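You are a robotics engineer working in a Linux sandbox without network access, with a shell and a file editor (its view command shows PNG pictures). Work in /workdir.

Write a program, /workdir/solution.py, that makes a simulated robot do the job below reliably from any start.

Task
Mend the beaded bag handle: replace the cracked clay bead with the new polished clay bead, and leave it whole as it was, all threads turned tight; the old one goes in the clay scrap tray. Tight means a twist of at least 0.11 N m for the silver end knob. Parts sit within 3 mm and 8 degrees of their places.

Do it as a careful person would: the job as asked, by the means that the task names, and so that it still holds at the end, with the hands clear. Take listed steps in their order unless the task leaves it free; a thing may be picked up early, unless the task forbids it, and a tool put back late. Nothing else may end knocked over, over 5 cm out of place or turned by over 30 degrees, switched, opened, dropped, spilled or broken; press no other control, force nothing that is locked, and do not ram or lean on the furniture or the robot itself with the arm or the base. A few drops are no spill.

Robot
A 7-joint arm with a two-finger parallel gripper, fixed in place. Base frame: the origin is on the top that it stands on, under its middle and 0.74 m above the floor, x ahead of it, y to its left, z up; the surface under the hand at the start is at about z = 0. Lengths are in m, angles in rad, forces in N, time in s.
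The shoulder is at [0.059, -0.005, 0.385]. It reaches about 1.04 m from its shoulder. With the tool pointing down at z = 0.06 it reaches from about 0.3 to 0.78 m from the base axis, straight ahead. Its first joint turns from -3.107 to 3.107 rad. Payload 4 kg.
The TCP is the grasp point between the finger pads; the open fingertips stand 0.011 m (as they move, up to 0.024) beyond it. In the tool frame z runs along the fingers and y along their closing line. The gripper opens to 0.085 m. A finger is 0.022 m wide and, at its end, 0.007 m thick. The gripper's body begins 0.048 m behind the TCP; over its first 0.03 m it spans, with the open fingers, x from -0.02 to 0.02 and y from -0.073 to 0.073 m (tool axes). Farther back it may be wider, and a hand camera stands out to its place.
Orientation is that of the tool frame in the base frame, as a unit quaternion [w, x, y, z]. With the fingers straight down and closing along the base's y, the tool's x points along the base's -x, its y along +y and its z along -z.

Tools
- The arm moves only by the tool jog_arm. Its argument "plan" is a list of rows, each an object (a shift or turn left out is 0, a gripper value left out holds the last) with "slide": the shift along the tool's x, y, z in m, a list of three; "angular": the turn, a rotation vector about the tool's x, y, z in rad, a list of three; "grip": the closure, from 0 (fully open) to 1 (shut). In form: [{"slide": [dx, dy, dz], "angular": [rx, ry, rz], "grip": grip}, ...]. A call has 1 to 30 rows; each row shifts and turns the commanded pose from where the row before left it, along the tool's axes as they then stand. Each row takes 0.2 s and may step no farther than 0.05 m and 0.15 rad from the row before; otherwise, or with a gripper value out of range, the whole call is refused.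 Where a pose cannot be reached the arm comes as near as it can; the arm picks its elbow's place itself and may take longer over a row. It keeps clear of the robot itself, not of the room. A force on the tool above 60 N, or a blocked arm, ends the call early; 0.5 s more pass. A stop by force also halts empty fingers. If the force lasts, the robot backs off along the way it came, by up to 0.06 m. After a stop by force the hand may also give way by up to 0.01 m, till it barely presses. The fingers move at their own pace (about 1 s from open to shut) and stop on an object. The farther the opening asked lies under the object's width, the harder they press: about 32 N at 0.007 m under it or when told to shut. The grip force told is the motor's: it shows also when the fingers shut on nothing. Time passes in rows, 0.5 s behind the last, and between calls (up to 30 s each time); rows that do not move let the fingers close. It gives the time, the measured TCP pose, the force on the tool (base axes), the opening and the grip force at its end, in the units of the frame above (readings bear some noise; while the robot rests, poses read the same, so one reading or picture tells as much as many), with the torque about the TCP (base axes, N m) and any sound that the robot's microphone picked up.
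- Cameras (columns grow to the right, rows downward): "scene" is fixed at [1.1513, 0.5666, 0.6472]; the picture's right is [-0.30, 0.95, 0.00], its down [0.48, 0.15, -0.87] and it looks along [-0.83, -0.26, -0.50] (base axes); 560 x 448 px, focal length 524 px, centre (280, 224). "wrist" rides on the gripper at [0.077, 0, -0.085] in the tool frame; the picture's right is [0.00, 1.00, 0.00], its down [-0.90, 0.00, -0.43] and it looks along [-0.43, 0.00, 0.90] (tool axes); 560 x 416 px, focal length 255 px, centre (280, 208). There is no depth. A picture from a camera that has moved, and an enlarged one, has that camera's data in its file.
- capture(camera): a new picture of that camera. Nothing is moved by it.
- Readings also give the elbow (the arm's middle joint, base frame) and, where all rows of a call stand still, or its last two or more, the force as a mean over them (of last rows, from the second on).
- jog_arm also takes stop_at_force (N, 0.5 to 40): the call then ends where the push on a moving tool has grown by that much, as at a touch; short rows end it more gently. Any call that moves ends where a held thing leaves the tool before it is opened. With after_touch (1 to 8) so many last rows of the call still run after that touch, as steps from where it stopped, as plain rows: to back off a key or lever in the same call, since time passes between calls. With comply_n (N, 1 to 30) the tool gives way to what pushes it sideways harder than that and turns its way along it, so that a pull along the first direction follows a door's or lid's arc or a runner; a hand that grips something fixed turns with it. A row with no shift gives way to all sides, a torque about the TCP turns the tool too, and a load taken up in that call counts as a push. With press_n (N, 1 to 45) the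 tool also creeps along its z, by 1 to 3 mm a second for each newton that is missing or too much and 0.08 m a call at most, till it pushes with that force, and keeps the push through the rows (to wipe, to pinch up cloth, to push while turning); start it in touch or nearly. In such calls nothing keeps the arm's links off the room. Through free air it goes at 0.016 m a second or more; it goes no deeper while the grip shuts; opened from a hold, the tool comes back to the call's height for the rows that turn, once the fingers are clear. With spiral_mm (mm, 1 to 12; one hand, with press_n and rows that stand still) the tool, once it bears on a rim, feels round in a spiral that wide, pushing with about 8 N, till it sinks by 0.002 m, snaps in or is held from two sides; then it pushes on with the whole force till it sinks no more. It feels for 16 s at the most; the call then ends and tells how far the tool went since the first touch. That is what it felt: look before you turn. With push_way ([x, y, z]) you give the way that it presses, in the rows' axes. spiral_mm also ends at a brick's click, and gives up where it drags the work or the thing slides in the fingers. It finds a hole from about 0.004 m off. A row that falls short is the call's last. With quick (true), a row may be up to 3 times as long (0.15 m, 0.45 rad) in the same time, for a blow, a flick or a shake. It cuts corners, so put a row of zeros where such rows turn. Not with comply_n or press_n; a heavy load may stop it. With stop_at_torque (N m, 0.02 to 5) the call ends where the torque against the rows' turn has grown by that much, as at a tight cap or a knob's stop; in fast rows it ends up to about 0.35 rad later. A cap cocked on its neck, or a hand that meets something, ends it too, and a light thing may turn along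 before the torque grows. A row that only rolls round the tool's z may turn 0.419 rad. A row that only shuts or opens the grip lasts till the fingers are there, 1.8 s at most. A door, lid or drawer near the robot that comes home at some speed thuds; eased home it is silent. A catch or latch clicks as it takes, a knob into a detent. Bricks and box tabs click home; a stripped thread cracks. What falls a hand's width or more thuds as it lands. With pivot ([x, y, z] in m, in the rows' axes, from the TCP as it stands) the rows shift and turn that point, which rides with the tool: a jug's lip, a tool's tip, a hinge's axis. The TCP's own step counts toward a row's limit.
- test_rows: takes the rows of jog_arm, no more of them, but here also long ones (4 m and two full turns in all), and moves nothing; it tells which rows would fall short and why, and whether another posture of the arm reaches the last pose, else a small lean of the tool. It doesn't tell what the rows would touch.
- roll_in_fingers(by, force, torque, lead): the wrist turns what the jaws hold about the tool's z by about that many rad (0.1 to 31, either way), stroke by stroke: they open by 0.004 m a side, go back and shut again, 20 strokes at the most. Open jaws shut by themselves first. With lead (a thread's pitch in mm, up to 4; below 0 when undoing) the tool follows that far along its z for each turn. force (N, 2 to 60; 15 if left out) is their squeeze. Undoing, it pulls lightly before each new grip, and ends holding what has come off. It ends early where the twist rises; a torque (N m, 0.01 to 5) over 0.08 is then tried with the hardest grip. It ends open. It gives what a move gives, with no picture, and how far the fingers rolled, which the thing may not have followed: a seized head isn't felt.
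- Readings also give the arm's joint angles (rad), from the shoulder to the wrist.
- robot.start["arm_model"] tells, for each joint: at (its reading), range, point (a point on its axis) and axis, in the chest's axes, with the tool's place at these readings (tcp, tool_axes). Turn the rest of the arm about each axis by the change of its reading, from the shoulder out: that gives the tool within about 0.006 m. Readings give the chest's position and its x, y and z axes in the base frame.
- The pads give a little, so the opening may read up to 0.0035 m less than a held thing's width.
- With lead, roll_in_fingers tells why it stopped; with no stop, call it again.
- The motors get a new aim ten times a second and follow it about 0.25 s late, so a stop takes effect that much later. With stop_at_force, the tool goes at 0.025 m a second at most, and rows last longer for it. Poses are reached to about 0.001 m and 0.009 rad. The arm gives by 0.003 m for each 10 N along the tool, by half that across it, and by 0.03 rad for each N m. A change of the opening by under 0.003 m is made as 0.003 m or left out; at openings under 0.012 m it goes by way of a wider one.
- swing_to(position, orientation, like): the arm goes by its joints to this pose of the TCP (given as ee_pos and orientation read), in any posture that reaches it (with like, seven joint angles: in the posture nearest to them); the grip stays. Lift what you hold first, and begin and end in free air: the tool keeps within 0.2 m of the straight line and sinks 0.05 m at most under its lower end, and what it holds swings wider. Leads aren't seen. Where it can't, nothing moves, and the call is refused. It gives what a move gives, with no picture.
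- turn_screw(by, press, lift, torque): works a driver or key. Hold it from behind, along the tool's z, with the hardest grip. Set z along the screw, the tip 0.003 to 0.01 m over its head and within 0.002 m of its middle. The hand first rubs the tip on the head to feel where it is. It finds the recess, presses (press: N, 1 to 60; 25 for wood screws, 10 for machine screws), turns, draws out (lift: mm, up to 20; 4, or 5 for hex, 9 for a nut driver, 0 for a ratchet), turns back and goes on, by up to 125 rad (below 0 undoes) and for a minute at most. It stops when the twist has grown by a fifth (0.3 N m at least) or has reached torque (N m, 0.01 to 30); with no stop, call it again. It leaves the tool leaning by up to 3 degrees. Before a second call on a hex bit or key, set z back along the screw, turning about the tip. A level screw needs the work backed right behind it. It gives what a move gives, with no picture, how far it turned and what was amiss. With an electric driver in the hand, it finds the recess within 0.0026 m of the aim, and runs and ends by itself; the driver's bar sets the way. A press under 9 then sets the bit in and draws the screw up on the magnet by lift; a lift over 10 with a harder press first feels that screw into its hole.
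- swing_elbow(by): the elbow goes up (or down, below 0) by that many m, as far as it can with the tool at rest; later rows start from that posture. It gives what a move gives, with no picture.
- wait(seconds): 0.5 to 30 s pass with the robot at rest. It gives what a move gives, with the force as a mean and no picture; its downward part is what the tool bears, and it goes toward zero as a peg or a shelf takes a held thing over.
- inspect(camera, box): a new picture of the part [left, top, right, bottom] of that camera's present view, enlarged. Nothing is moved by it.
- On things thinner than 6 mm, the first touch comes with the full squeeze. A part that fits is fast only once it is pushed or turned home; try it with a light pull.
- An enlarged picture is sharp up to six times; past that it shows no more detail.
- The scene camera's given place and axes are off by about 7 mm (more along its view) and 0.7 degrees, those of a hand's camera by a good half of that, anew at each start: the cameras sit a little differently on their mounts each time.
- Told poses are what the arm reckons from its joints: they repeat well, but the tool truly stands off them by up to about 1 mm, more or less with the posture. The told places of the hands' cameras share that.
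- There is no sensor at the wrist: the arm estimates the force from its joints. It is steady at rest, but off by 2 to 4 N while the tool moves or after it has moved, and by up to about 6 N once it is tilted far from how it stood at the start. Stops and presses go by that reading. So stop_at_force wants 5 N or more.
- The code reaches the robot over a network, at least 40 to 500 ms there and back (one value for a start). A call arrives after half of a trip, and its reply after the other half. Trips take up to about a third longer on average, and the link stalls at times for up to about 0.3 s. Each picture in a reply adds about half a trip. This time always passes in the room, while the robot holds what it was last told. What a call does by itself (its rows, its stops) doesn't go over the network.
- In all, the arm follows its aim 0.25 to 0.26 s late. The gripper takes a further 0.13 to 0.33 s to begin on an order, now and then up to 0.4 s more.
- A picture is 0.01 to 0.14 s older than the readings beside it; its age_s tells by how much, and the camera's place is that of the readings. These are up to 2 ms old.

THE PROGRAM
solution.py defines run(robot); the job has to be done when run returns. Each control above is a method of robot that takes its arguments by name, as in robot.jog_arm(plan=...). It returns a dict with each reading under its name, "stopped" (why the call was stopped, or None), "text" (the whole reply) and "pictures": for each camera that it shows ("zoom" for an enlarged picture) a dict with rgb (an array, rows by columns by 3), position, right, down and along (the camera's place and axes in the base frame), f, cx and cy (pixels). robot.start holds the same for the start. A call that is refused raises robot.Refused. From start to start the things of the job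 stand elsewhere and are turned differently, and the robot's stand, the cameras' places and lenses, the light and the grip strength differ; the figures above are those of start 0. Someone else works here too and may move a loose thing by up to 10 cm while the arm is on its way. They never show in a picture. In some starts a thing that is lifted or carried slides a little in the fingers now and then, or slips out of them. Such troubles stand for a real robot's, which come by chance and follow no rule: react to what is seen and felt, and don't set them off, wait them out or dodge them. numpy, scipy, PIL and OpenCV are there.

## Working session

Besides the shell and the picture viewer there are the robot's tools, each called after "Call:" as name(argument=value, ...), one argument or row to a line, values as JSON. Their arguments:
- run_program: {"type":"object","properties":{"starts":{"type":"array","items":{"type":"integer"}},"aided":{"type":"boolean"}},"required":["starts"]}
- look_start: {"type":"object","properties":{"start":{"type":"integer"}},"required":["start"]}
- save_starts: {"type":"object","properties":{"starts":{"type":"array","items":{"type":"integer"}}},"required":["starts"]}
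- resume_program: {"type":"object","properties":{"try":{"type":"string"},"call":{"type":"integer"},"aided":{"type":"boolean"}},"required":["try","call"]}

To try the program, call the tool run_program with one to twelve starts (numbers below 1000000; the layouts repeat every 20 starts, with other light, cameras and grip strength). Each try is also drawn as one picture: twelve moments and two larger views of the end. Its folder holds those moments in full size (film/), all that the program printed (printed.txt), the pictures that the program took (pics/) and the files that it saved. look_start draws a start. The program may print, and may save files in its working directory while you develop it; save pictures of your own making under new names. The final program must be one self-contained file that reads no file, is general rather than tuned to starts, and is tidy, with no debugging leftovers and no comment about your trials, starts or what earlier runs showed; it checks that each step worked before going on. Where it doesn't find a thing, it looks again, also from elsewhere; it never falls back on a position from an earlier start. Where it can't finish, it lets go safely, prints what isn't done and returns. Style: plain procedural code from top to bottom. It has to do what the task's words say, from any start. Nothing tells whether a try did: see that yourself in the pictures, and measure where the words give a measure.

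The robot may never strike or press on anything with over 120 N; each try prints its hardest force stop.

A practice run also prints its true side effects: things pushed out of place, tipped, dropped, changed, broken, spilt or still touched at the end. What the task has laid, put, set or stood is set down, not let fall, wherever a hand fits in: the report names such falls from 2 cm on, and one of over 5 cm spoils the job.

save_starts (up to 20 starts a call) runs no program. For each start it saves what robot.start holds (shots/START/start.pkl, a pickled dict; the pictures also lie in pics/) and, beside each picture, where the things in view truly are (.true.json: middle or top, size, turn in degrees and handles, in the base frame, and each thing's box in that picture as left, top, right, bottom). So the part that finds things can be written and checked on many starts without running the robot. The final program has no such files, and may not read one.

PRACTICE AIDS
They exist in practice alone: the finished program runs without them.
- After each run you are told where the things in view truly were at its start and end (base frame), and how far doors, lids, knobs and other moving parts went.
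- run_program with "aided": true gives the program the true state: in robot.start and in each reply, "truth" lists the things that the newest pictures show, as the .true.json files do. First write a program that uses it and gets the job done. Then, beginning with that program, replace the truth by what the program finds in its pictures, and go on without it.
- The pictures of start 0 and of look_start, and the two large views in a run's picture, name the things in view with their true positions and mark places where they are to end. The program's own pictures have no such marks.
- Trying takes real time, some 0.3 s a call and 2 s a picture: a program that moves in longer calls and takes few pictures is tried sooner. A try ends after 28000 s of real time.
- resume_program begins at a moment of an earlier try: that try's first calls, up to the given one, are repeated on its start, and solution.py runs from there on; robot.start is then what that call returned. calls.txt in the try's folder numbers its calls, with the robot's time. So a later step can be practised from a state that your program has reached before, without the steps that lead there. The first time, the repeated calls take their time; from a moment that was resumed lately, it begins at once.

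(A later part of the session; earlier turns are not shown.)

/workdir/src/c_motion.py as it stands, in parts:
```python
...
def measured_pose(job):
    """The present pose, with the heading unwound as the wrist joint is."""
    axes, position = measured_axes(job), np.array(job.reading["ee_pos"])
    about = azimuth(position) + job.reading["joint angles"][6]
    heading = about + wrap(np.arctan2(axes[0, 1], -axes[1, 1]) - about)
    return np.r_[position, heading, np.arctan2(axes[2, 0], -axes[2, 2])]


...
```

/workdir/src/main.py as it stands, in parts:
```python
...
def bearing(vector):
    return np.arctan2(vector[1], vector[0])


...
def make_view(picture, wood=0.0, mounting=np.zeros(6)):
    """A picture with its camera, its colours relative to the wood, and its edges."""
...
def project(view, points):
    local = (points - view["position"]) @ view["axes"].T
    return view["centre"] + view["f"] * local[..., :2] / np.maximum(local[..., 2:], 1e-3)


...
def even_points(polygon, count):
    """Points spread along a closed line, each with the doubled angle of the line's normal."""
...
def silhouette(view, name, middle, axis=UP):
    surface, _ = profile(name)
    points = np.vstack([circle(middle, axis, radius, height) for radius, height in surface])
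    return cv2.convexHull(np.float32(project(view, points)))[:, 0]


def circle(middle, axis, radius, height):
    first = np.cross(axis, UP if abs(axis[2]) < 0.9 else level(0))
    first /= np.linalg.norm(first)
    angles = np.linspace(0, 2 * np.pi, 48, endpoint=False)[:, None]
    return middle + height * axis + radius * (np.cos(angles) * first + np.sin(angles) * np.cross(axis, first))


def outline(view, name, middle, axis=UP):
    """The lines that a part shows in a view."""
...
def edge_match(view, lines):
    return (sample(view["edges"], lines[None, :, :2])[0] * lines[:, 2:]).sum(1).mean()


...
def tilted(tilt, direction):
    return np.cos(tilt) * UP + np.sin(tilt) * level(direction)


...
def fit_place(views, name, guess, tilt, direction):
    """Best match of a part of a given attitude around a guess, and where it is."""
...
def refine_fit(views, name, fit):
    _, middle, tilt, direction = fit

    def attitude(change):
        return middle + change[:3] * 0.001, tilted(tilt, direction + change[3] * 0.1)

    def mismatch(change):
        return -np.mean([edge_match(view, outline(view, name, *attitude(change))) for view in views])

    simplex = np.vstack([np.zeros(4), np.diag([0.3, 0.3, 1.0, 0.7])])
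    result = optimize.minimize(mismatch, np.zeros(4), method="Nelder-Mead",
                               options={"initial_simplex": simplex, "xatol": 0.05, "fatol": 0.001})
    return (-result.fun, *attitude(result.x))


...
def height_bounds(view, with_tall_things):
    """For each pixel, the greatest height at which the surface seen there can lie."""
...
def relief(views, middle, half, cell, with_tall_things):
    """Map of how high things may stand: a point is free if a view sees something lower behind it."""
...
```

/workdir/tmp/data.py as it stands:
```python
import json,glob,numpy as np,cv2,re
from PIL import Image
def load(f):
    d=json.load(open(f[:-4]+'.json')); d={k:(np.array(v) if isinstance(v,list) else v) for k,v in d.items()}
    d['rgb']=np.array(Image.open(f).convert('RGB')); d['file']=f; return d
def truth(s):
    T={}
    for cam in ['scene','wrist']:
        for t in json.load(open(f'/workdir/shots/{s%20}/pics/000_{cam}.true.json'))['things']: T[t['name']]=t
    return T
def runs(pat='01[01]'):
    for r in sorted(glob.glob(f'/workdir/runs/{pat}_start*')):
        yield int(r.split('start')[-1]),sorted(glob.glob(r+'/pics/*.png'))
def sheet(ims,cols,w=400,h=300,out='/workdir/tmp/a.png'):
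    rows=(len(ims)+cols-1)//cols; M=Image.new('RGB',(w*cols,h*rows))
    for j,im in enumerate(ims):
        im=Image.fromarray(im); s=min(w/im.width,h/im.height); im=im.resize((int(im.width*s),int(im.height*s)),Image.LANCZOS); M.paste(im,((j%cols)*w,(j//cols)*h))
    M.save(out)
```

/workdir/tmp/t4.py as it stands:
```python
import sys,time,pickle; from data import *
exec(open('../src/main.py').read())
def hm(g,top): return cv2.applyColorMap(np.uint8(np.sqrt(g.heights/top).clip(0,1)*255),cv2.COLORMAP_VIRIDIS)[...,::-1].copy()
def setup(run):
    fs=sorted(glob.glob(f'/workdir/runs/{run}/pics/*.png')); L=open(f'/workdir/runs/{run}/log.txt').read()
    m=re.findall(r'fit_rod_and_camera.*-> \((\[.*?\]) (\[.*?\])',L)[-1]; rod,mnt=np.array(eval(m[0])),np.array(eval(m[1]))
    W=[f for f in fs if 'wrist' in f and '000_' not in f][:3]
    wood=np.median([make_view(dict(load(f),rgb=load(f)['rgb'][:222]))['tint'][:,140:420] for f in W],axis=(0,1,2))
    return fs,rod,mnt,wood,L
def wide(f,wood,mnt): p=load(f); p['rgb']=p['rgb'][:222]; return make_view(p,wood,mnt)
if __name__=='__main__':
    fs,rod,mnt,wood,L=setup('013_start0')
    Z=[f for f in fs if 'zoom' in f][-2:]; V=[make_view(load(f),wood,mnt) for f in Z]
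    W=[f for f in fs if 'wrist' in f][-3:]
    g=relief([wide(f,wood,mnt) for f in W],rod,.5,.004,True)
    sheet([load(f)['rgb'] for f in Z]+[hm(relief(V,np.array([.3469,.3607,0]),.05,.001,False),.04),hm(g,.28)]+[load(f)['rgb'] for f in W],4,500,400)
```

```bash
cd /workdir && python3 -c "
import json
for s in (4,):
    T={}
    for cam in ['scene','wrist']:
        for t in json.load(open(f'shots/{s}/pics/000_{cam}.true.json'))['things']: T[t['name']]=t
    for t in T.values(): print({k:v for k,v in t.items() if k!='box'})
"; ls runs/014_start4/pics | sed -n 1,140p | tr '\n' ' '
```

```text
{'name': 'amber bead', 'centre': [0.5, 0.145, 0.168], 'size': [0.024, 0.023, 0.016], 'yaw': 0.0, 'tilt': 0, 'foot_top_z': [0.16, 0.176]}
{'name': 'turquoise bead', 'centre': [0.5, 0.145, 0.15], 'size': [0.027, 0.025, 0.02], 'yaw': 0.0, 'tilt': 0, 'foot_top_z': [0.14, 0.16]}
{'name': 'silver spacer bead', 'centre': [0.5, 0.145, 0.134], 'size': [0.023, 0.022, 0.011], 'yaw': 0.0, 'tilt': 0, 'foot_top_z': [0.129, 0.14]}
{'name': 'polished clay bead', 'centre': [0.445, 0.196, 0.013], 'size': [0.032, 0.03, 0.026], 'yaw': -117.0, 'tilt': 0, 'foot_top_z': [0.0, 0.026]}
{'name': 'silver end knob', 'centre': [0.5, 0.145, 0.187], 'size': [0.025, 0.024, 0.023], 'yaw': 0.0, 'tilt': 0, 'foot_top_z': [0.176, 0.199]}
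{'name': 'cracked clay bead', 'centre': [0.5, 0.145, 0.116], 'size': [0.032, 0.03, 0.026], 'yaw': 0.0, 'tilt': 0, 'foot_top_z': [0.103, 0.129]}
{'name': 'handle scrap', 'top': [0.74, 0.145, 0.005], 'size': [0.11, 0.09], 'yaw': 0.0}
000_scene.json 000_scene.png 000_wrist.json 000_wrist.png 001_scene.json 001_scene.png 005_wrist.json 005_wrist.png 009_wrist.json 009_wrist.png 013_wrist.json 013_wrist.png 016_zoom.json 016_zoom.png 020_zoom.json 020_zoom.png 023_zoom.json 023_zoom.png 027_zoom.json 027_zoom.png 031_zoom.json 031_zoom.png 035_zoom.json 035_zoom.png 073_wrist.json 073_wrist.png 076_wrist.json 076_wrist.png 079_wrist.json 079_wrist.png 086_zoom.json 086_zoom.png 089_zoom.json 089_zoom.png 092_zoom.json 092_zoom.png 096_zoom.json 096_zoom.png 104_zoom.json 104_zoom.png 110_zoom.json 110_zoom.png 115_wrist.json 115_wrist.png 118_wrist.json 118_wrist.png 121_wrist.json 121_wrist.png 128_zoom.json 128_zoom.png 132_zoom.json 132_zoom.png 137_zoom.json 137_zoom.png 141_zoom.json 141_zoom.png 144_zoom.json 144_zoom.png 147_zoom.json 147_zoom.png 153_wrist.json 153_wrist.png 156_wrist.json 156_wrist.png 160_wrist.json 160_wrist.png 163_zoom.json 163_zoom.png 166_zoom.json 166_zoom.png 172_zoom.json 172_zoom.png 176_zoom.json 176_zoom.png 179_zoom.json 179_zoom.png 182_zoom.json 182_zoom.png 185_wrist.json 185_wrist.png 188_wrist.json 188_wrist.png 192_wrist.json 192_wrist.png 198_zoom.json 198_zoom.png 201_zoom.json 201_zoom.png 204_zoom.json 204_zoom.png 209_zoom.json 209_zoom.png 215_zoom.json 215_zoom.png 218_zoom.json 218_zoom.png 221_wrist.json 221_wrist.png 224_wrist.json 224_wrist.png 228_wrist.json 228_wrist.png 234_zoom.json 234_zoom.png 240_zoom.json 240_zoom.png 245_zoom.json 245_zoom.png 251_zoom.json 251_zoom.png 259_zoom.json 259_zoom.png 264_zoom.json 264_zoom.png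 269_wrist.json 269_wrist.png 272_wrist.json 272_wrist.png 275_wrist.json 275_wrist.png 281_zoom.json 281_zoom.png 285_zoom.json 285_zoom.png 289_zoom.json 289_zoom.png 292_zoom.json 292_zoom.png 300_zoom.json 300_zoom.png 306_zoom.json 306_zoom.png 310_wrist.json 310_wrist.png 314_wrist.json 314_wrist.png 317_wrist.json 317_wrist.png 322_zoom.json 322_zoom.png 
```

```bash
cd /workdir/tmp && python3 -c "
from data import *
r='/workdir/runs/014_start4/pics/'
sheet([load(r+f+'.png')['rgb'] for f in ['000_scene','005_wrist','009_wrist','013_wrist','221_wrist','224_wrist','228_wrist','234_zoom','240_zoom']],3,560,448)
"
```

```text
(no output)
```

View /workdir/tmp/a.png

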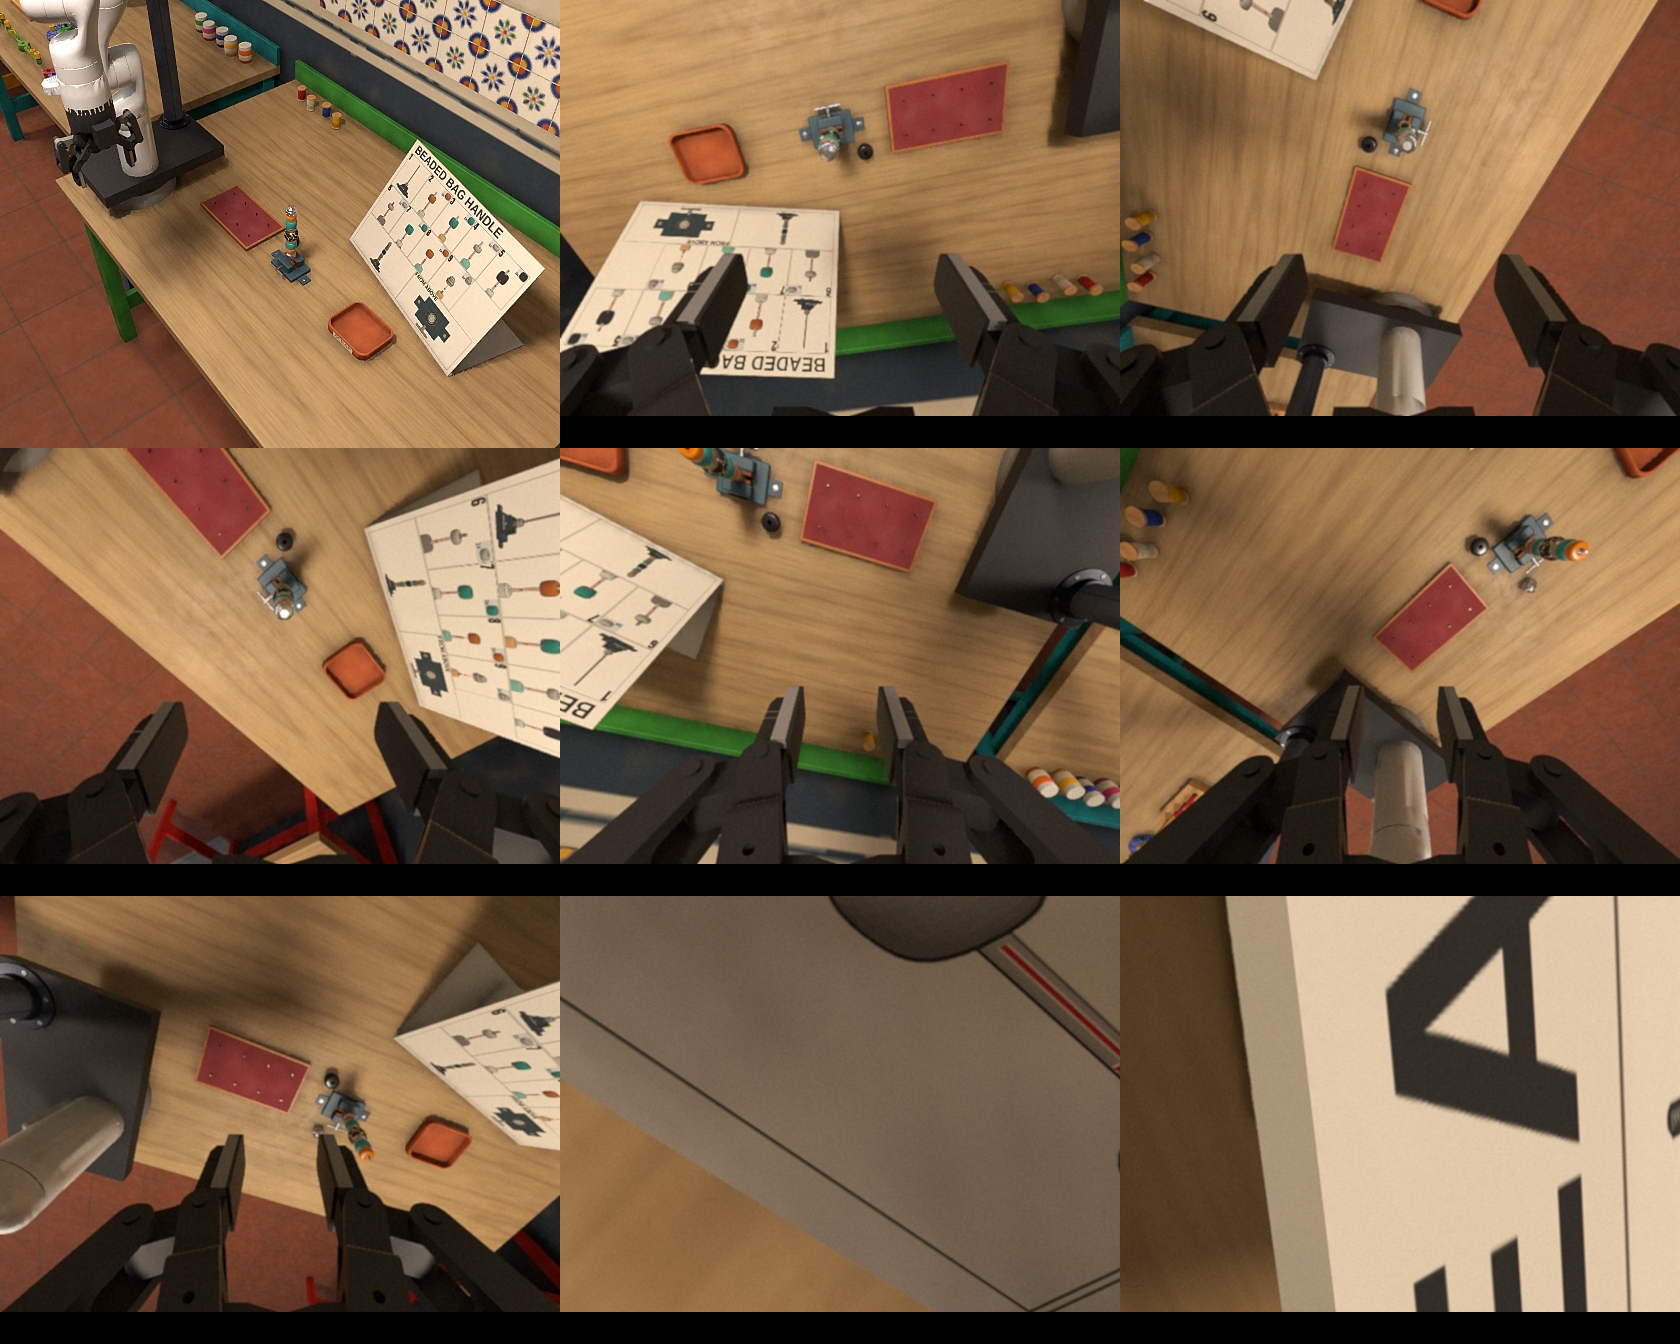

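```bash
cd /workdir/tmp && cat > t6.py <<'EOF'
from t4 import *
fs,rod,mnt,wood,L=setup(sys.argv[1])
W=[f for f in fs if 'wrist' in f and '000_' not in f]
ims=[]
for k in [0,3,6,15][:int(sys.argv[2])]:
    V=[wide(f,wood,mnt) for f in W[k:k+3]]
    g=relief(V,rod,.5,.004,True)
    for f,v in zip(W[k:k+3],V):
        b=height_bounds(v,True); ims.append(np.vstack([load(f)['rgb'][:222],cv2.applyColorMap(np.uint8(np.sqrt(b/.3)*255),cv2.COLORMAP_VIRIDIS)[...,::-1]]))
    ims.append(hm(g,.28))
sheet(ims,4,480,380)
EOF
python3 t6.py 014_start4 4
```

```text
(no output)
```

View /workdir/tmp/a.png

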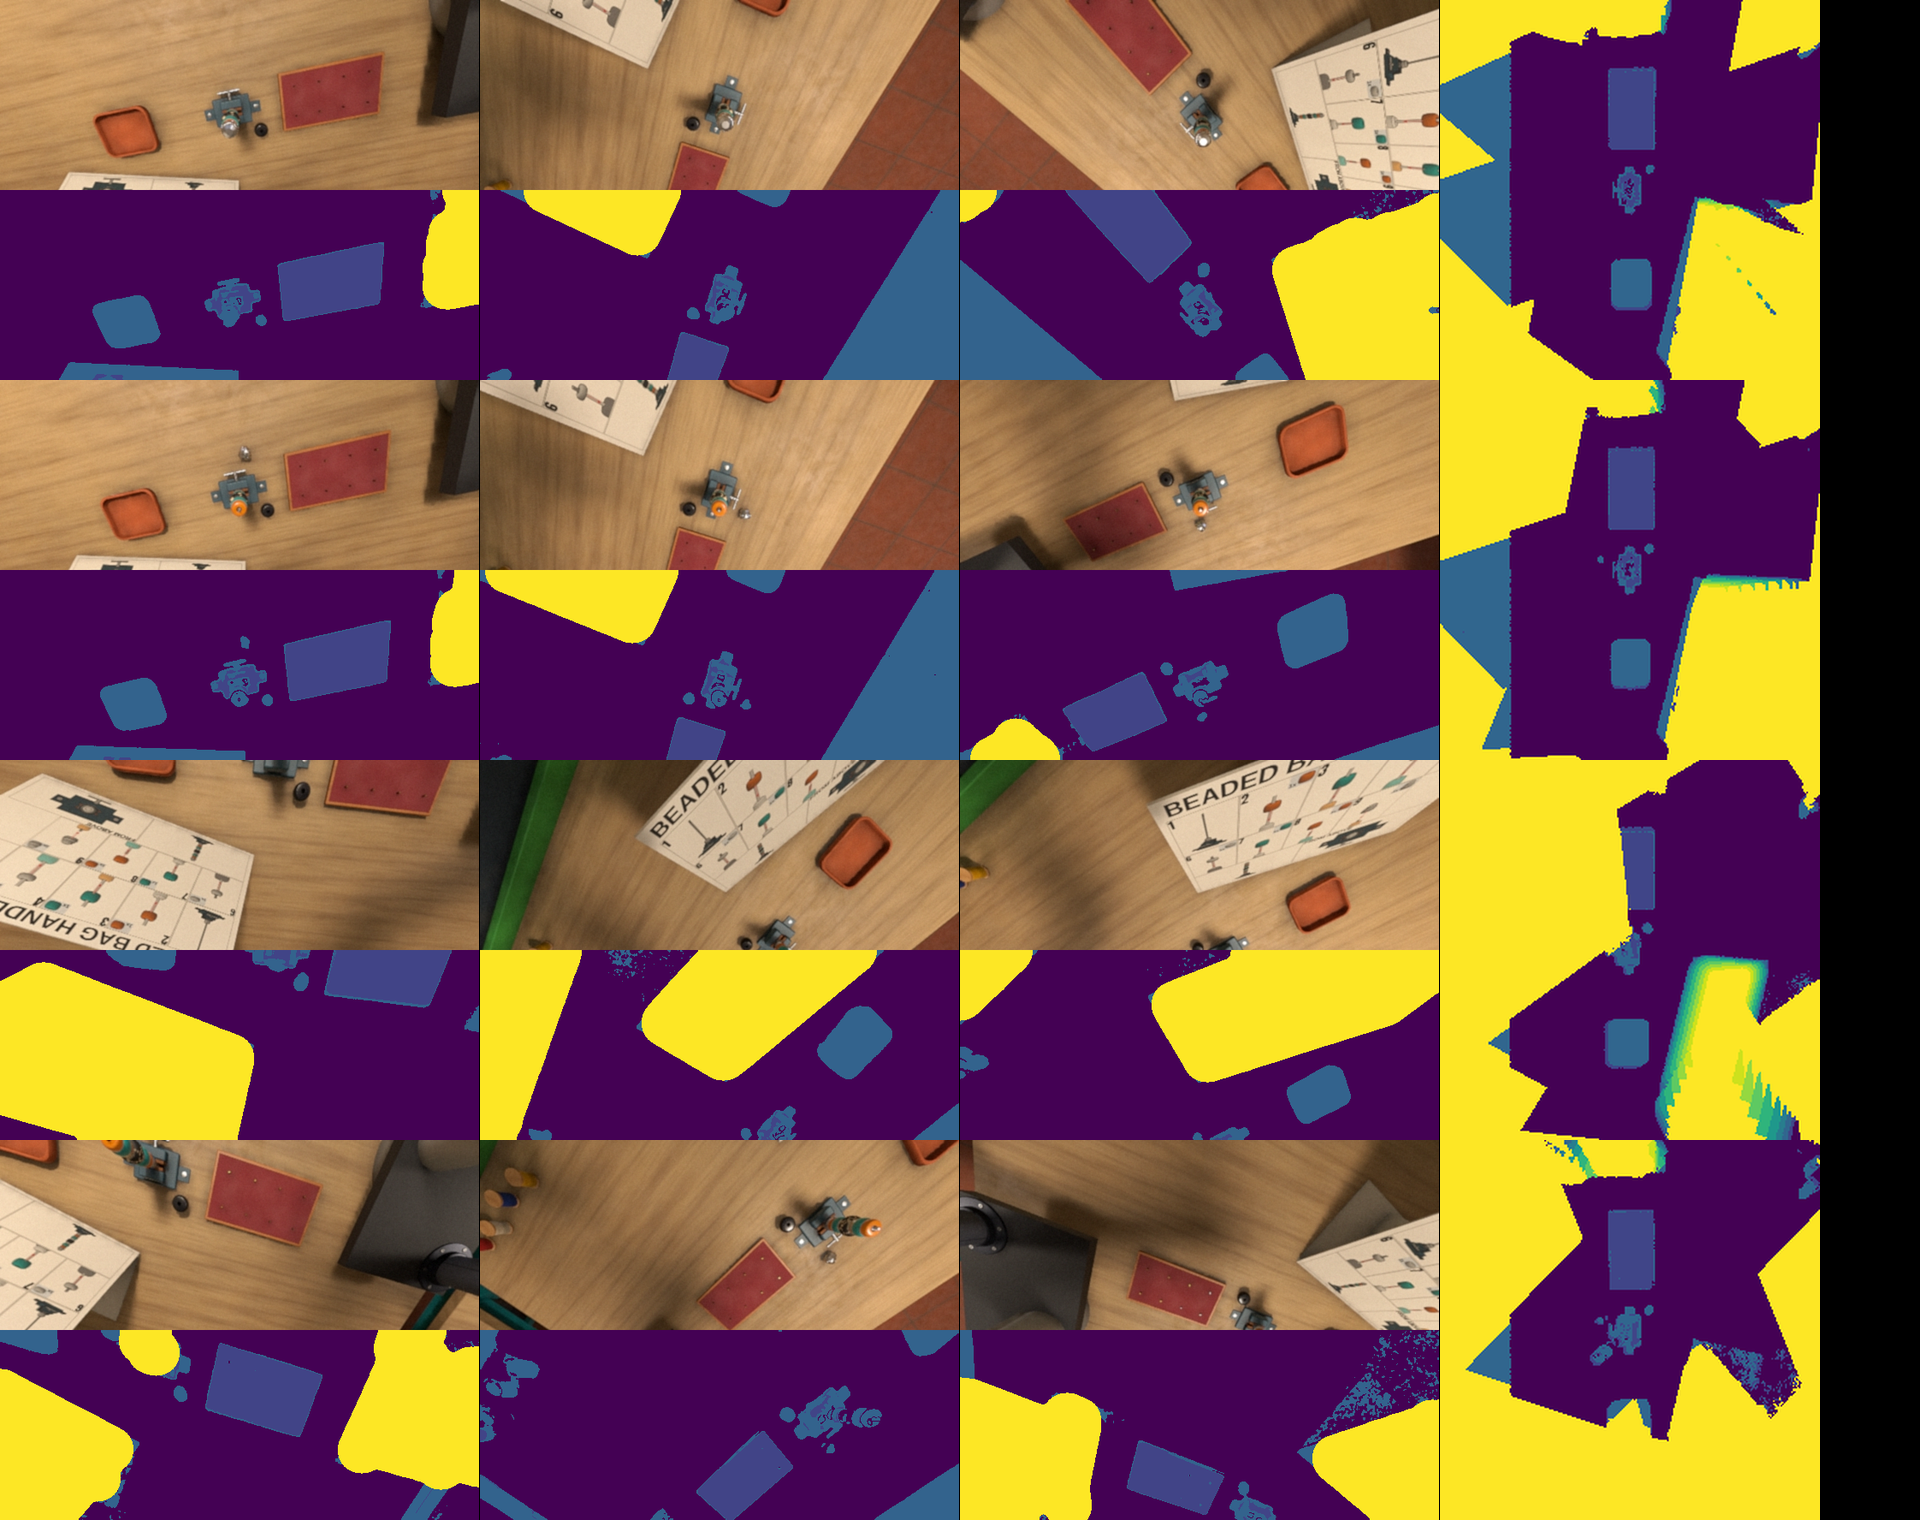

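```bash
cd /workdir && for s in 2 3 5 6 7 8 11; do echo "== $s"; grep -a -E "TRUE" runs/014_start$s/log.txt | grep -a -o "silver end k[^;|]*" | uniq | head -3;  grep -a -E "DROPPED|candidates\(knob|fit_part\(knob|colour_inside\(knob" runs/014_start$s/log.txt | cut -d'|' -f1 | head -7; done
```

```text
== 2
silver end k [0.043, 0.488, 0.011] t105 
 288.0 c54 DROPPED knob 
 303.8 c63 candidates(knob) -> ([0.0425,0.4877,0.016] [-0.0825,0.6668,0.016] [0.2425,0.5522,0.016]) 
 313.5 c69 fit_part(knob [0.0425,0.4877,0.016]) -> (0.267 [0.038,0.4898,0.0202] [-0.6329,0.5031,-0.5885]) 
 328.5 c79 fit_part(knob [-0.0825,0.6668,0.016]) -> (0.189 [-0.0923,0.6704,0.0174] [0.9669,0.255,0.]) 
 342.8 c87 fit_part(knob [0.2425,0.5522,0.016]) -> (0.210 [0.2383,0.5633,0.0258] [-0.0225,0.9997,0.]) 
 359.4 c96 candidates(knob) -> ([0.2029,0.6064,0.016] [0.2071,0.4981,0.016] [-0.1971,0.7814,0.016]) 
 368.7 c102 fit_part(knob [0.2029,0.6064,0.016]) -> (0.287 [0.2054,0.6002,0.0093] [1.,-0.007,0.]) 
== 3
silver end k [0.223, 0.361, 0.011] t105 
silver end k [0.223, 0.361, 0.011] t105
silver end k [0.223, 0.361, 0.011] t105 
 280.8 c54 DROPPED knob 
 293.7 c63 candidates(knob) -> ([0.222,0.3583,0.016] [0.2782,0.4999,0.016] [0.0803,0.602,0.016]) 
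 306.3 c71 fit_part(knob [0.222,0.3583,0.016]) -> (0.258 [0.2237,0.3599,0.0074] [0.6904,-0.4208,-0.5885]) 
 316.4 c77 fit_part(knob [0.2782,0.4999,0.016]) -> (0.205 [0.2805,0.5108,0.0226] [0.6718,0.7407,0.]) 
 328.5 c87 fit_part(knob [0.0803,0.602,0.016]) -> (0.191 [0.08,0.6125,0.0178] [-0.4001,-0.9165,0.]) 
 342.8 c100 candidates(knob) -> ([0.2866,0.5666,0.016] [0.3178,0.4604,0.016] [-0.1801,0.6916,0.016]) 
 351.5 c106 fit_part(knob [0.2866,0.5666,0.016]) -> (0.283 [0.2869,0.5619,0.011] [-0.7122,-0.702,0.]) 
== 5
silver end k [0.159, 0.419, 0.011] t105 
 309.0 c55 DROPPED knob 
 325.6 c64 candidates(knob) -> ([0.1585,0.4191,0.016] [0.1918,0.5525,0.016] [0.1502,0.6045,0.016]) 
 336.1 c70 fit_part(knob [0.1585,0.4191,0.016]) -> (0.309 [0.1577,0.42,0.0103] [0.0692,-0.8055,-0.5885]) 
 336.1 c70 colour_inside(knob [0.1577,0.42,0.0103] [0.0692,-0.8055,-0.5885]) -> 0.550 
== 6
== 7
silver end k [0.284, 0.543, 0.011] t99 
silver end k [0.284, 0.543, 0.011] t99
silver end k [0.284, 0.543, 0.011] t99 
 301.9 c55 DROPPED knob 
 316.8 c64 candidates(knob) -> ([0.2843,0.5439,0.016] [0.2426,0.5502,0.016] [0.2093,0.6043,0.016]) 
 334.7 c72 fit_part(knob [0.2843,0.5439,0.016]) -> (0.265 [0.2845,0.5427,0.0112] [-0.4126,-0.9109,0.]) 
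 345.6 c78 fit_part(knob [0.2426,0.5502,0.016]) -> (0.197 [0.2384,0.5382,0.0243] [-0.0238,-0.9997,0.]) 
 356.3 c84 fit_part(knob [0.2093,0.6043,0.016]) -> (0.279 [0.2048,0.6019,0.0085] [-1.,0.0051,0.]) 
 379.7 c100 candidates(knob) -> ([0.2093,0.4981,0.016] [-0.1678,0.421,0.016] [-0.2261,0.421,0.016]) 
 394.0 c108 fit_part(knob [0.2093,0.4981,0.016]) -> (0.248 [0.2058,0.4988,0.0079] [0.0026,1.,0.]) 
== 8
silver end k [0.333, 0.34, 0.012] t0 
 285.6 c55 DROPPED knob 
 300.6 c64 candidates(knob) -> ([0.3342,0.3398,0.016] [0.3467,0.4294,0.016] [0.3613,0.4939,0.016]) 
 309.7 c70 fit_part(knob [0.3342,0.3398,0.016]) -> (0.324 [0.3326,0.3401,0.012] [0.,0.,1.]) 
 309.7 c70 colour_inside(knob [0.3326,0.3401,0.012] [0.,0.,1.]) -> 0.662 
== 11
```

```bash
cd /workdir/tmp && cat > t7.py <<'EOF'
from t4 import *
cases=[('014_start2',69,[.043,.488,.011]),('014_start3',71,[.223,.361,.011]),('014_start4',None,[.474,.074,.011]),('014_start5',70,[.159,.419,.011]),('014_start7',72,[.284,.543,.011]),('014_start8',70,[.333,.34,.012])]
def get(run,c,p):
    fs,rod,mnt,wood,L=setup(run)
    Z=[f for f in fs if 'zoom' in f][6:8]
    return [make_view(load(f),wood,mnt) for f in Z],[load(f)['rgb'] for f in Z],np.array(p)
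def draw(im,lines,col=(0,255,0)):
    im=im.copy()
    for x,y in lines[:,:2]: cv2.circle(im,(int(round(x)),int(round(y))),1,col,-1)
    return im
def crop(im,v,p,h=110):
    x,y=project(v,p).astype(int); im=np.pad(im,((h,h),(h,h),(0,0))); return im[y:y+2*h,x:x+2*h]
if __name__=='__main__':
    ims=[]
    for c in cases:
        V,R,p=get(*c)
        fits=sorted((fit_place(V,'knob',p,1.83,d) for d in np.arange(24)*np.pi/12),key=lambda f:-f[0])
        r=max([refine_fit(V,'knob',f) for f in fits[:3]],key=lambda f:f[0]); print(c[0],np.round(r[0],3),np.round(r[1]-p,4),np.round(r[2],2))
        ims+= [crop(im,v,p) for im,v in zip(R,V)]+[crop(draw(im,outline(v,'knob',r[1],r[2])),v,p) for im,v in zip(R,V)]
    sheet(ims,8,240,240)
EOF
python3 t7.py
```

```text
014_start2 0.308 [-0.0006  0.0002 -0.0021] [ 0.96  0.13 -0.26]
014_start3 0.313 [-0.     -0.0003 -0.0018] [ 0.81 -0.53 -0.26]
014_start4 0.317 [ 0.0009 -0.0013  0.0009] [ 0.94  0.24 -0.26]
014_start5 0.313 [-0.0016  0.0015  0.0035] [ 0.2  -0.94 -0.26]
014_start7 0.285 [ 0.0005 -0.0001  0.0008] [-0.46 -0.85 -0.26]
014_start8 0.287 [-0.0016  0.001  -0.0001] [ 0.62 -0.74 -0.26]
```

View /workdir/tmp/a.png

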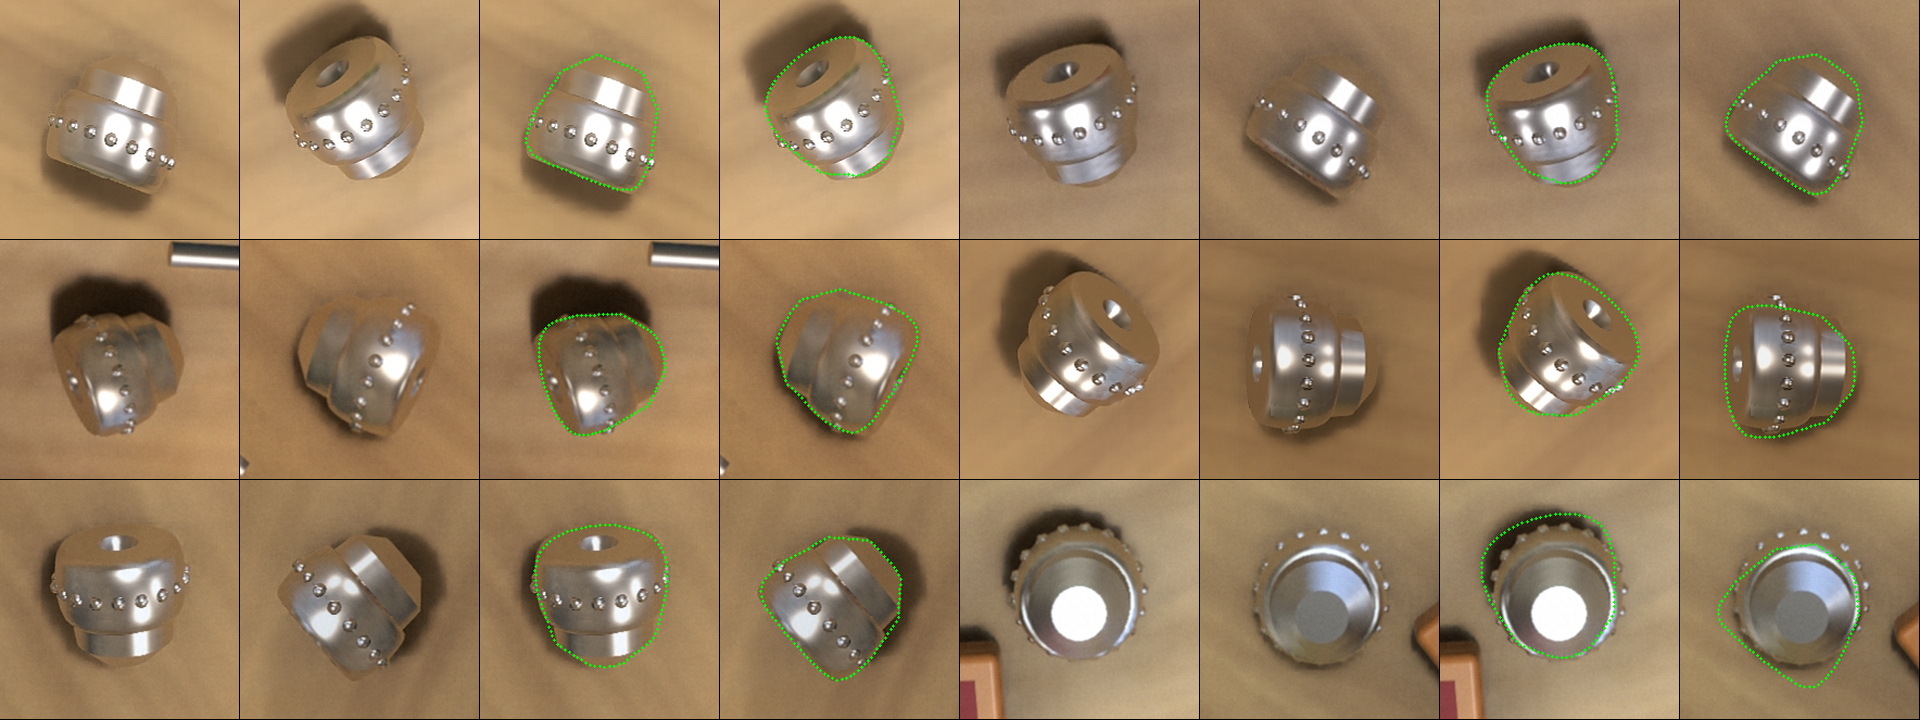

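```bash
cd /workdir/tmp && cat t2.py | head -40; cat t5.py | head -30; cat > t8.py <<'EOF'
from t7 import *
from scipy import optimize
data=[]
for c in cases[:5]:
    V,R,p=get(*c)
    fits=sorted((fit_place(V,'knob',p,1.83,d) for d in np.arange(24)*np.pi/12),key=lambda f:-f[0])
    r=max([refine_fit(V,'knob',f) for f in fits[:3]],key=lambda f:f[0])
    data.append((V,R,p,bearing(r[2]),1.83 if c[0][-1]!='7' else 1.73))
pickle.dump(data,open('lying.pkl','wb'))
ims=[]
for V,R,p,d,t in data:
    ims+= [cv2.resize(crop(im,v,p,80),None,fx=3,fy=3,interpolation=cv2.INTER_CUBIC) for im,v in zip(R,V)]
sheet(ims,4,480,480)
EOF
python3 t8.py
```

```text
import sys,time,pickle; from data import *
exec(open('../src/a_head.py').read()+open('../src/b_vision.py').read())
def colour_share(views, name, points):
    shown = np.array([sample(coloured(view, name), project(view, points), np.nan) for view in views])
    return np.nansum(shown, 0) / np.maximum(np.isfinite(shown).sum(0), 1)
rng=np.random.default_rng(0)
for s,fs in runs():
    A=np.array(truth(s)['silver end knob']['centre'])*[1,1,0]
    P=[load(f) for f in fs[2:4]]
    for p in P: p['rgb']=p['rgb'][:222]
    wood=np.median(np.vstack([make_view(p)['tint'][:,140:420].reshape(-1,3) for p in P]),0)
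    V=[make_view(p,wood) for p in P]
    g=A+rng.normal(0,.02,3)*[1,1,0]
    T=grid(g,.12,.003); m=colour_share(V,'vice',at_height(T,.02))
    m=ndimage.binary_opening(m>.4,iterations=1)
    c=T[m].mean(0)
    t=time.time(); rod,mnt,mis=fit_rod_and_camera([make_view(load(f),wood) for f in fs[4:8]],c)
    print(s,m.sum(),np.round((c-A)[:2]*1000),np.round((rod-A)[:2]*1000,1),np.round(mnt*1000,1),round(mis,2),round(time.time()-t,1))
    pickle.dump((wood,rod,mnt),open(f'cal{s}.pkl','wb'))
from t4 import *
ims=[]
for s in (0,1,9,11,16,19):
    fs,rod,mnt,wood,L=setup(f'013_start{s}')
    W=[f for f in fs if 'wrist' in f and '000_' not in f][:3]
    V=[wide(f,wood,np.zeros(6)) for f in W]
    T=grid(rod+[.01,.01,0],.12,.003); m=colour_share(V,'vice',at_height(T,.02))
    for th in (.3,.5):
        k=ndimage.binary_opening(m>th); print(s,th,k.sum(),np.round((T[k].mean(0)-rod)[:2]*1000),end=' | ')
    print(np.round(wood,2), np.round((np.average(T.reshape(-1,3),0,m.ravel()**2)-rod)[:2]*1000))
    ims+=[np.uint8(np.dstack([m]*3)*255)]
    print('   ',re.findall(r'best_pose\(polished.*?\|',L)[:1])
sheet(ims,6,300,300)
```

View /workdir/tmp/a.png

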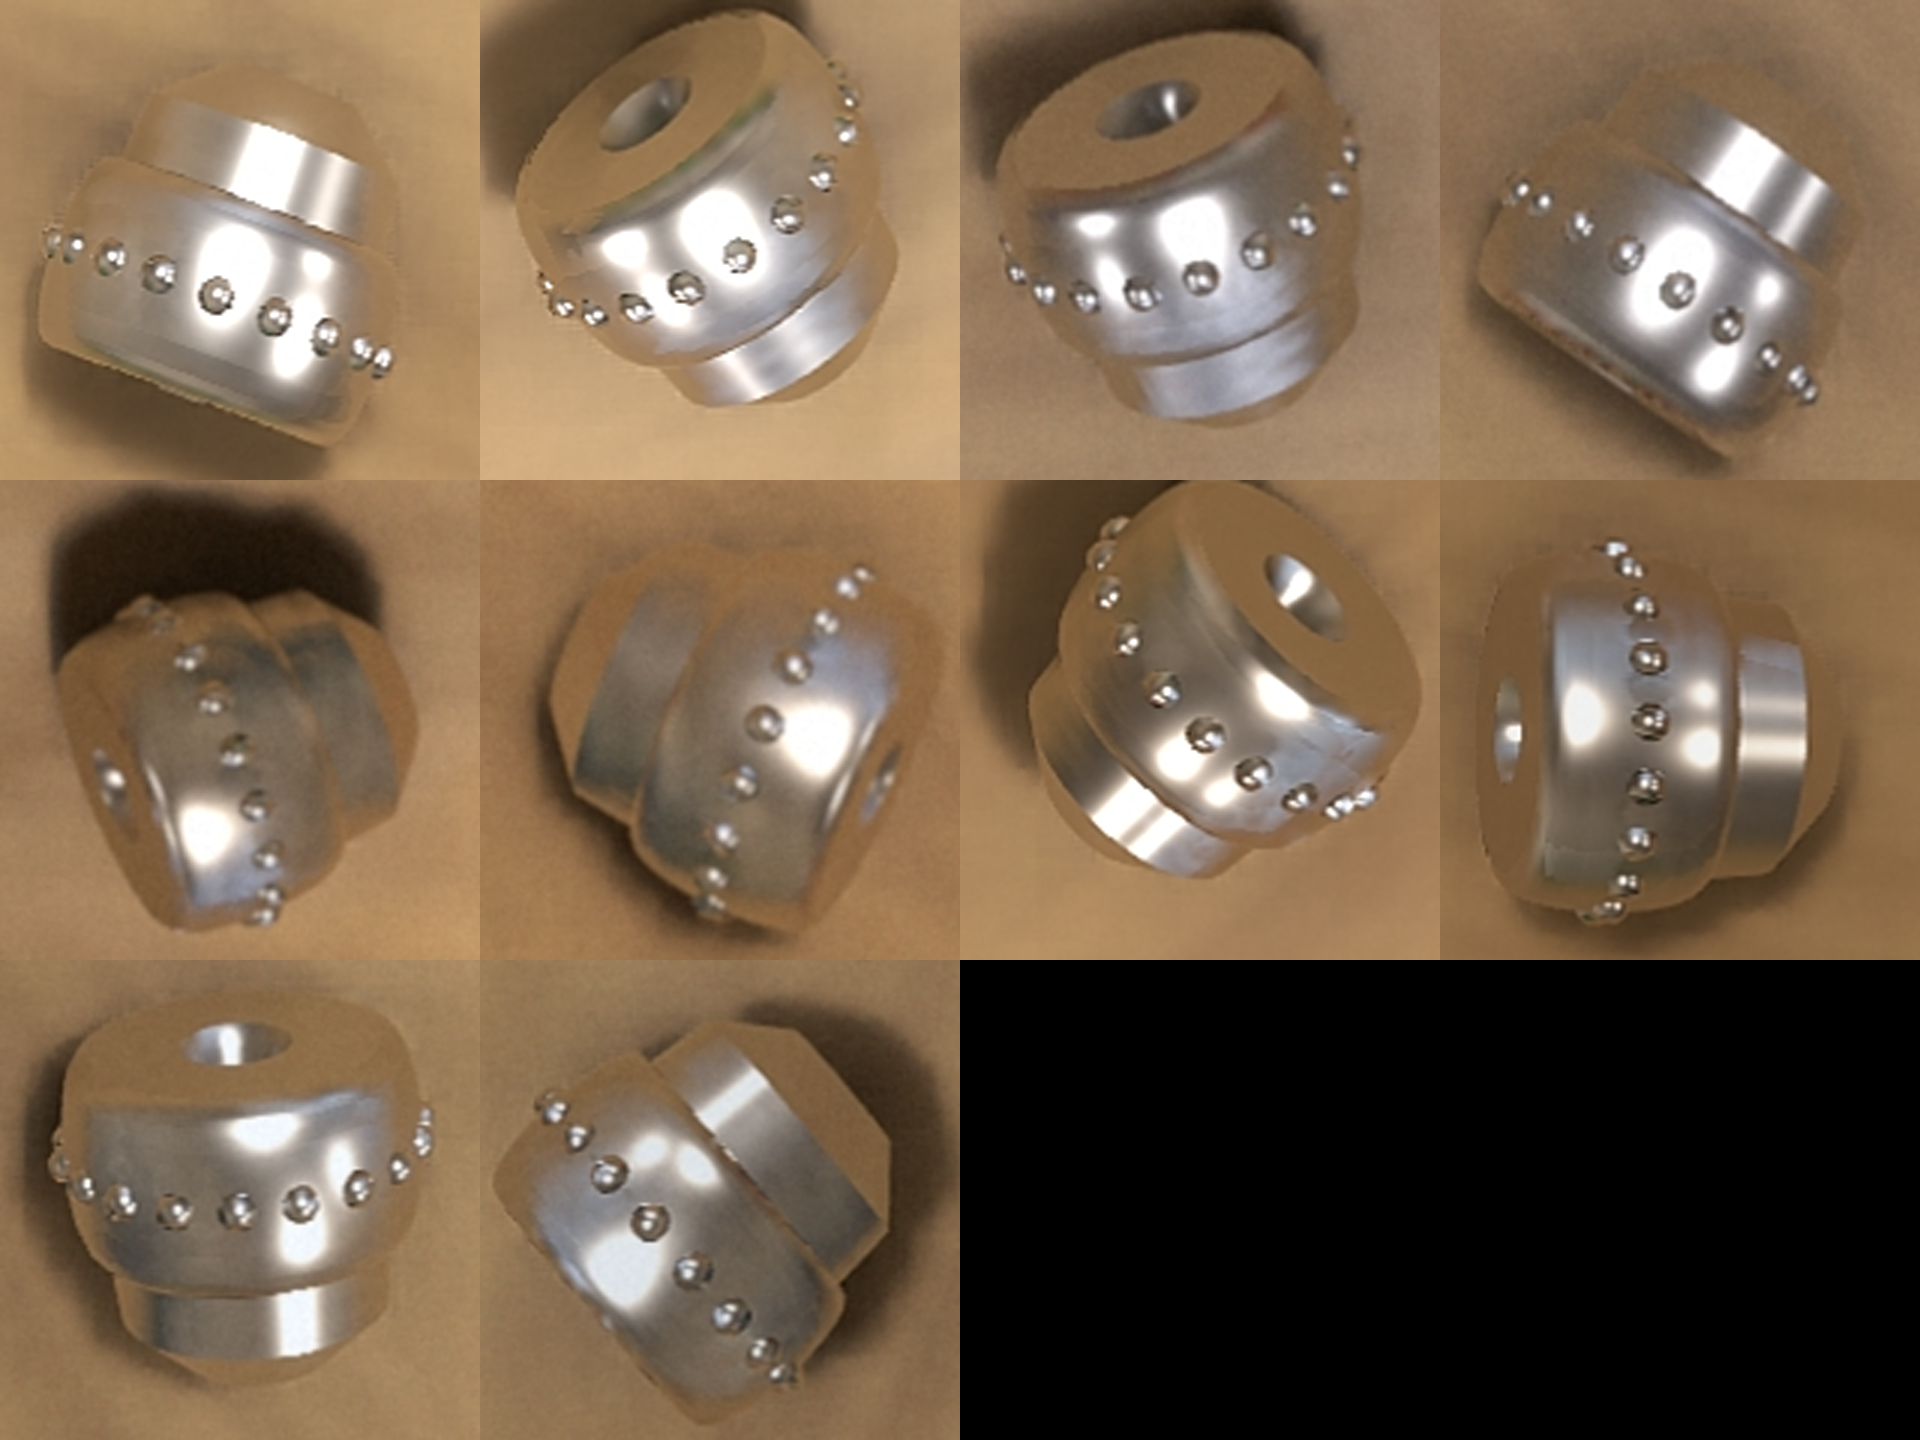

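```bash
cd /workdir/tmp && cat > t9.py <<'EOF'
from t7 import *
data=pickle.load(open('lying.pkl','rb'))
def arc(view,middle,axis,r,h,slope,lim):
    pts=circle(middle,axis,r,h); rad=(pts-middle-h*axis)/r
    n=np.cos(slope)*rad+np.sin(slope)*axis
    s=view['position']-middle; s/=np.linalg.norm(s)
    px=project(view,pts); t=np.roll(px,-1,0)-np.roll(px,1,0); d=2*np.arctan2(t[:,0],-t[:,1])
    return np.c_[px,np.cos(d),np.sin(d)][n@s>lim]
RINGS=[[10,7.5,.3],[11,1.8,.3],[10.5,-11,-.4],[2.7,-11.5,-1.57]]
def lines(v,m,a,R):
    return np.vstack([even_points(silhouette(v,'knob',m,a),60)]+[arc(v,m,a,r*1e-3,h*1e-3,s,.35) for r,h,s in R])
poses=[[*p,d,t] for V,R,p,d,t in data]
def score(k,x,R): return np.mean([edge_match(v,lines(v,np.array(x[:3]),tilted(x[4],x[3]),R)) for v in data[k][0]])
for it in range(2):
    for k in range(5):
        x0=np.array(poses[k]); sc=np.array([1e-3,1e-3,1e-3,.1,.0])
        best=max((optimize.minimize(lambda c:-score(k,x0+np.r_[c,0]*sc,RINGS),c0,method='Nelder-Mead',options=dict(initial_simplex=c0+np.vstack([np.zeros(4),np.eye(4)*.7]),xatol=.05,fatol=.001)) for c0 in np.random.default_rng(0).normal(0,.8,(5,4))),key=lambda r:-r.fun)
        poses[k]=x0+np.r_[best.x,0]*sc; print(k,round(-best.fun,3),np.round((poses[k][:3]-data[k][2])*1e3,1),round(poses[k][3]-data[k][3],2))
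    rs=np.arange(1,14,.25); hs=np.arange(-13,13,.25)
    M=np.zeros((len(hs),len(rs)))
    for i,h in enumerate(hs):
        for j,r in enumerate(rs):
            vals=[]
            for k in range(5):
                for v in data[k][0]:
                    L=arc(v,np.array(poses[k][:3]),tilted(poses[k][4],poses[k][3]),r*1e-3,h*1e-3,(.3 if h>0 else -.4 if r>6 else -1.57),.35)
                    if len(L): vals.append(edge_match(v,L))
            M[i,j]=np.mean(vals)
    pk=(M==ndimage.maximum_filter(M,9))&(M>.2)
    for i,j in zip(*np.nonzero(pk)): print('  peak r',rs[j],'h',hs[i],round(M[i,j],2))
    for R in RINGS:
        w=M-10*((np.abs(hs-R[1])[:,None]>1.3)|(np.abs(rs-R[0])[None]>1.3)); i,j=np.unravel_index(w.argmax(),w.shape); R[0],R[1]=rs[j],hs[i]
    print(RINGS)
ims=[cv2.applyColorMap(np.uint8(M.clip(0,.7)/.7*255)[::-1],cv2.COLORMAP_VIRIDIS)[...,::-1].copy()]
for k in range(5):
    for im,v in zip(data[k][1],data[k][0]): ims.append(crop(draw(cv2.resize(im,None,fx=1,fy=1),lines(v,np.array(poses[k][:3]),tilted(poses[k][4],poses[k][3]),RINGS)),v,data[k][2],80))
sheet(ims,4,400,400)
EOF
python3 t9.py
```

```text
0 0.273 [-0.5  0.2 -2. ] 0.03
1 0.232 [ 0.6 -0.3 -0.4] 0.1
2 0.292 [ 0.4 -1.   1.7] 0.08
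3 0.295 [-1.3  1.4  0.8] -0.07
4 0.253 [ 0.1  0.2 -1.3] -0.04
  peak r 6.25 h -11.75 0.21
  peak r 4.0 h -11.0 0.32
  peak r 10.25 h -11.0 0.27
  peak r 8.25 h 2.5 0.24
  peak r 10.0 h 2.5 0.23
  peak r 10.5 h 7.5 0.35
  peak r 6.0 h 11.5 0.33
  peak r 2.75 h 11.75 0.34
[[np.float64(10.5), np.float64(7.5), 0.3], [np.float64(10.0), np.float64(2.5), 0.3], [np.float64(10.25), np.float64(-11.0), -0.4], [np.float64(4.0), np.float64(-11.0), -1.57]]
0 0.354 [-0.5  0.4 -1.7] 0.02
1 0.325 [ 0.  -0.6 -1.8] 0.02
2 0.299 [-0.1  0.2  3.7] 0.13
3 0.326 [-1.2  1.3  1.2] -0.08
4 0.3 [ 0.4  0.1 -1.7] 0.01
  peak r 6.25 h -11.75 0.22
  peak r 4.0 h -11.0 0.44
  peak r 10.0 h -11.0 0.28
  peak r 7.0 h -8.75 0.22
  peak r 1.0 h -6.0 0.21
  peak r 12.0 h 2.25 0.24
  peak r 8.0 h 2.5 0.24
  peak r 10.0 h 2.5 0.28
  peak r 10.25 h 7.75 0.42
  peak r 6.0 h 11.5 0.39
  peak r 3.25 h 11.75 0.38
[[np.float64(10.25), np.float64(7.75), 0.3], [np.float64(10.0), np.float64(2.5), 0.3], [np.float64(10.0), np.float64(-11.0), -0.4], [np.float64(4.0), np.float64(-11.0), -1.57]]
```

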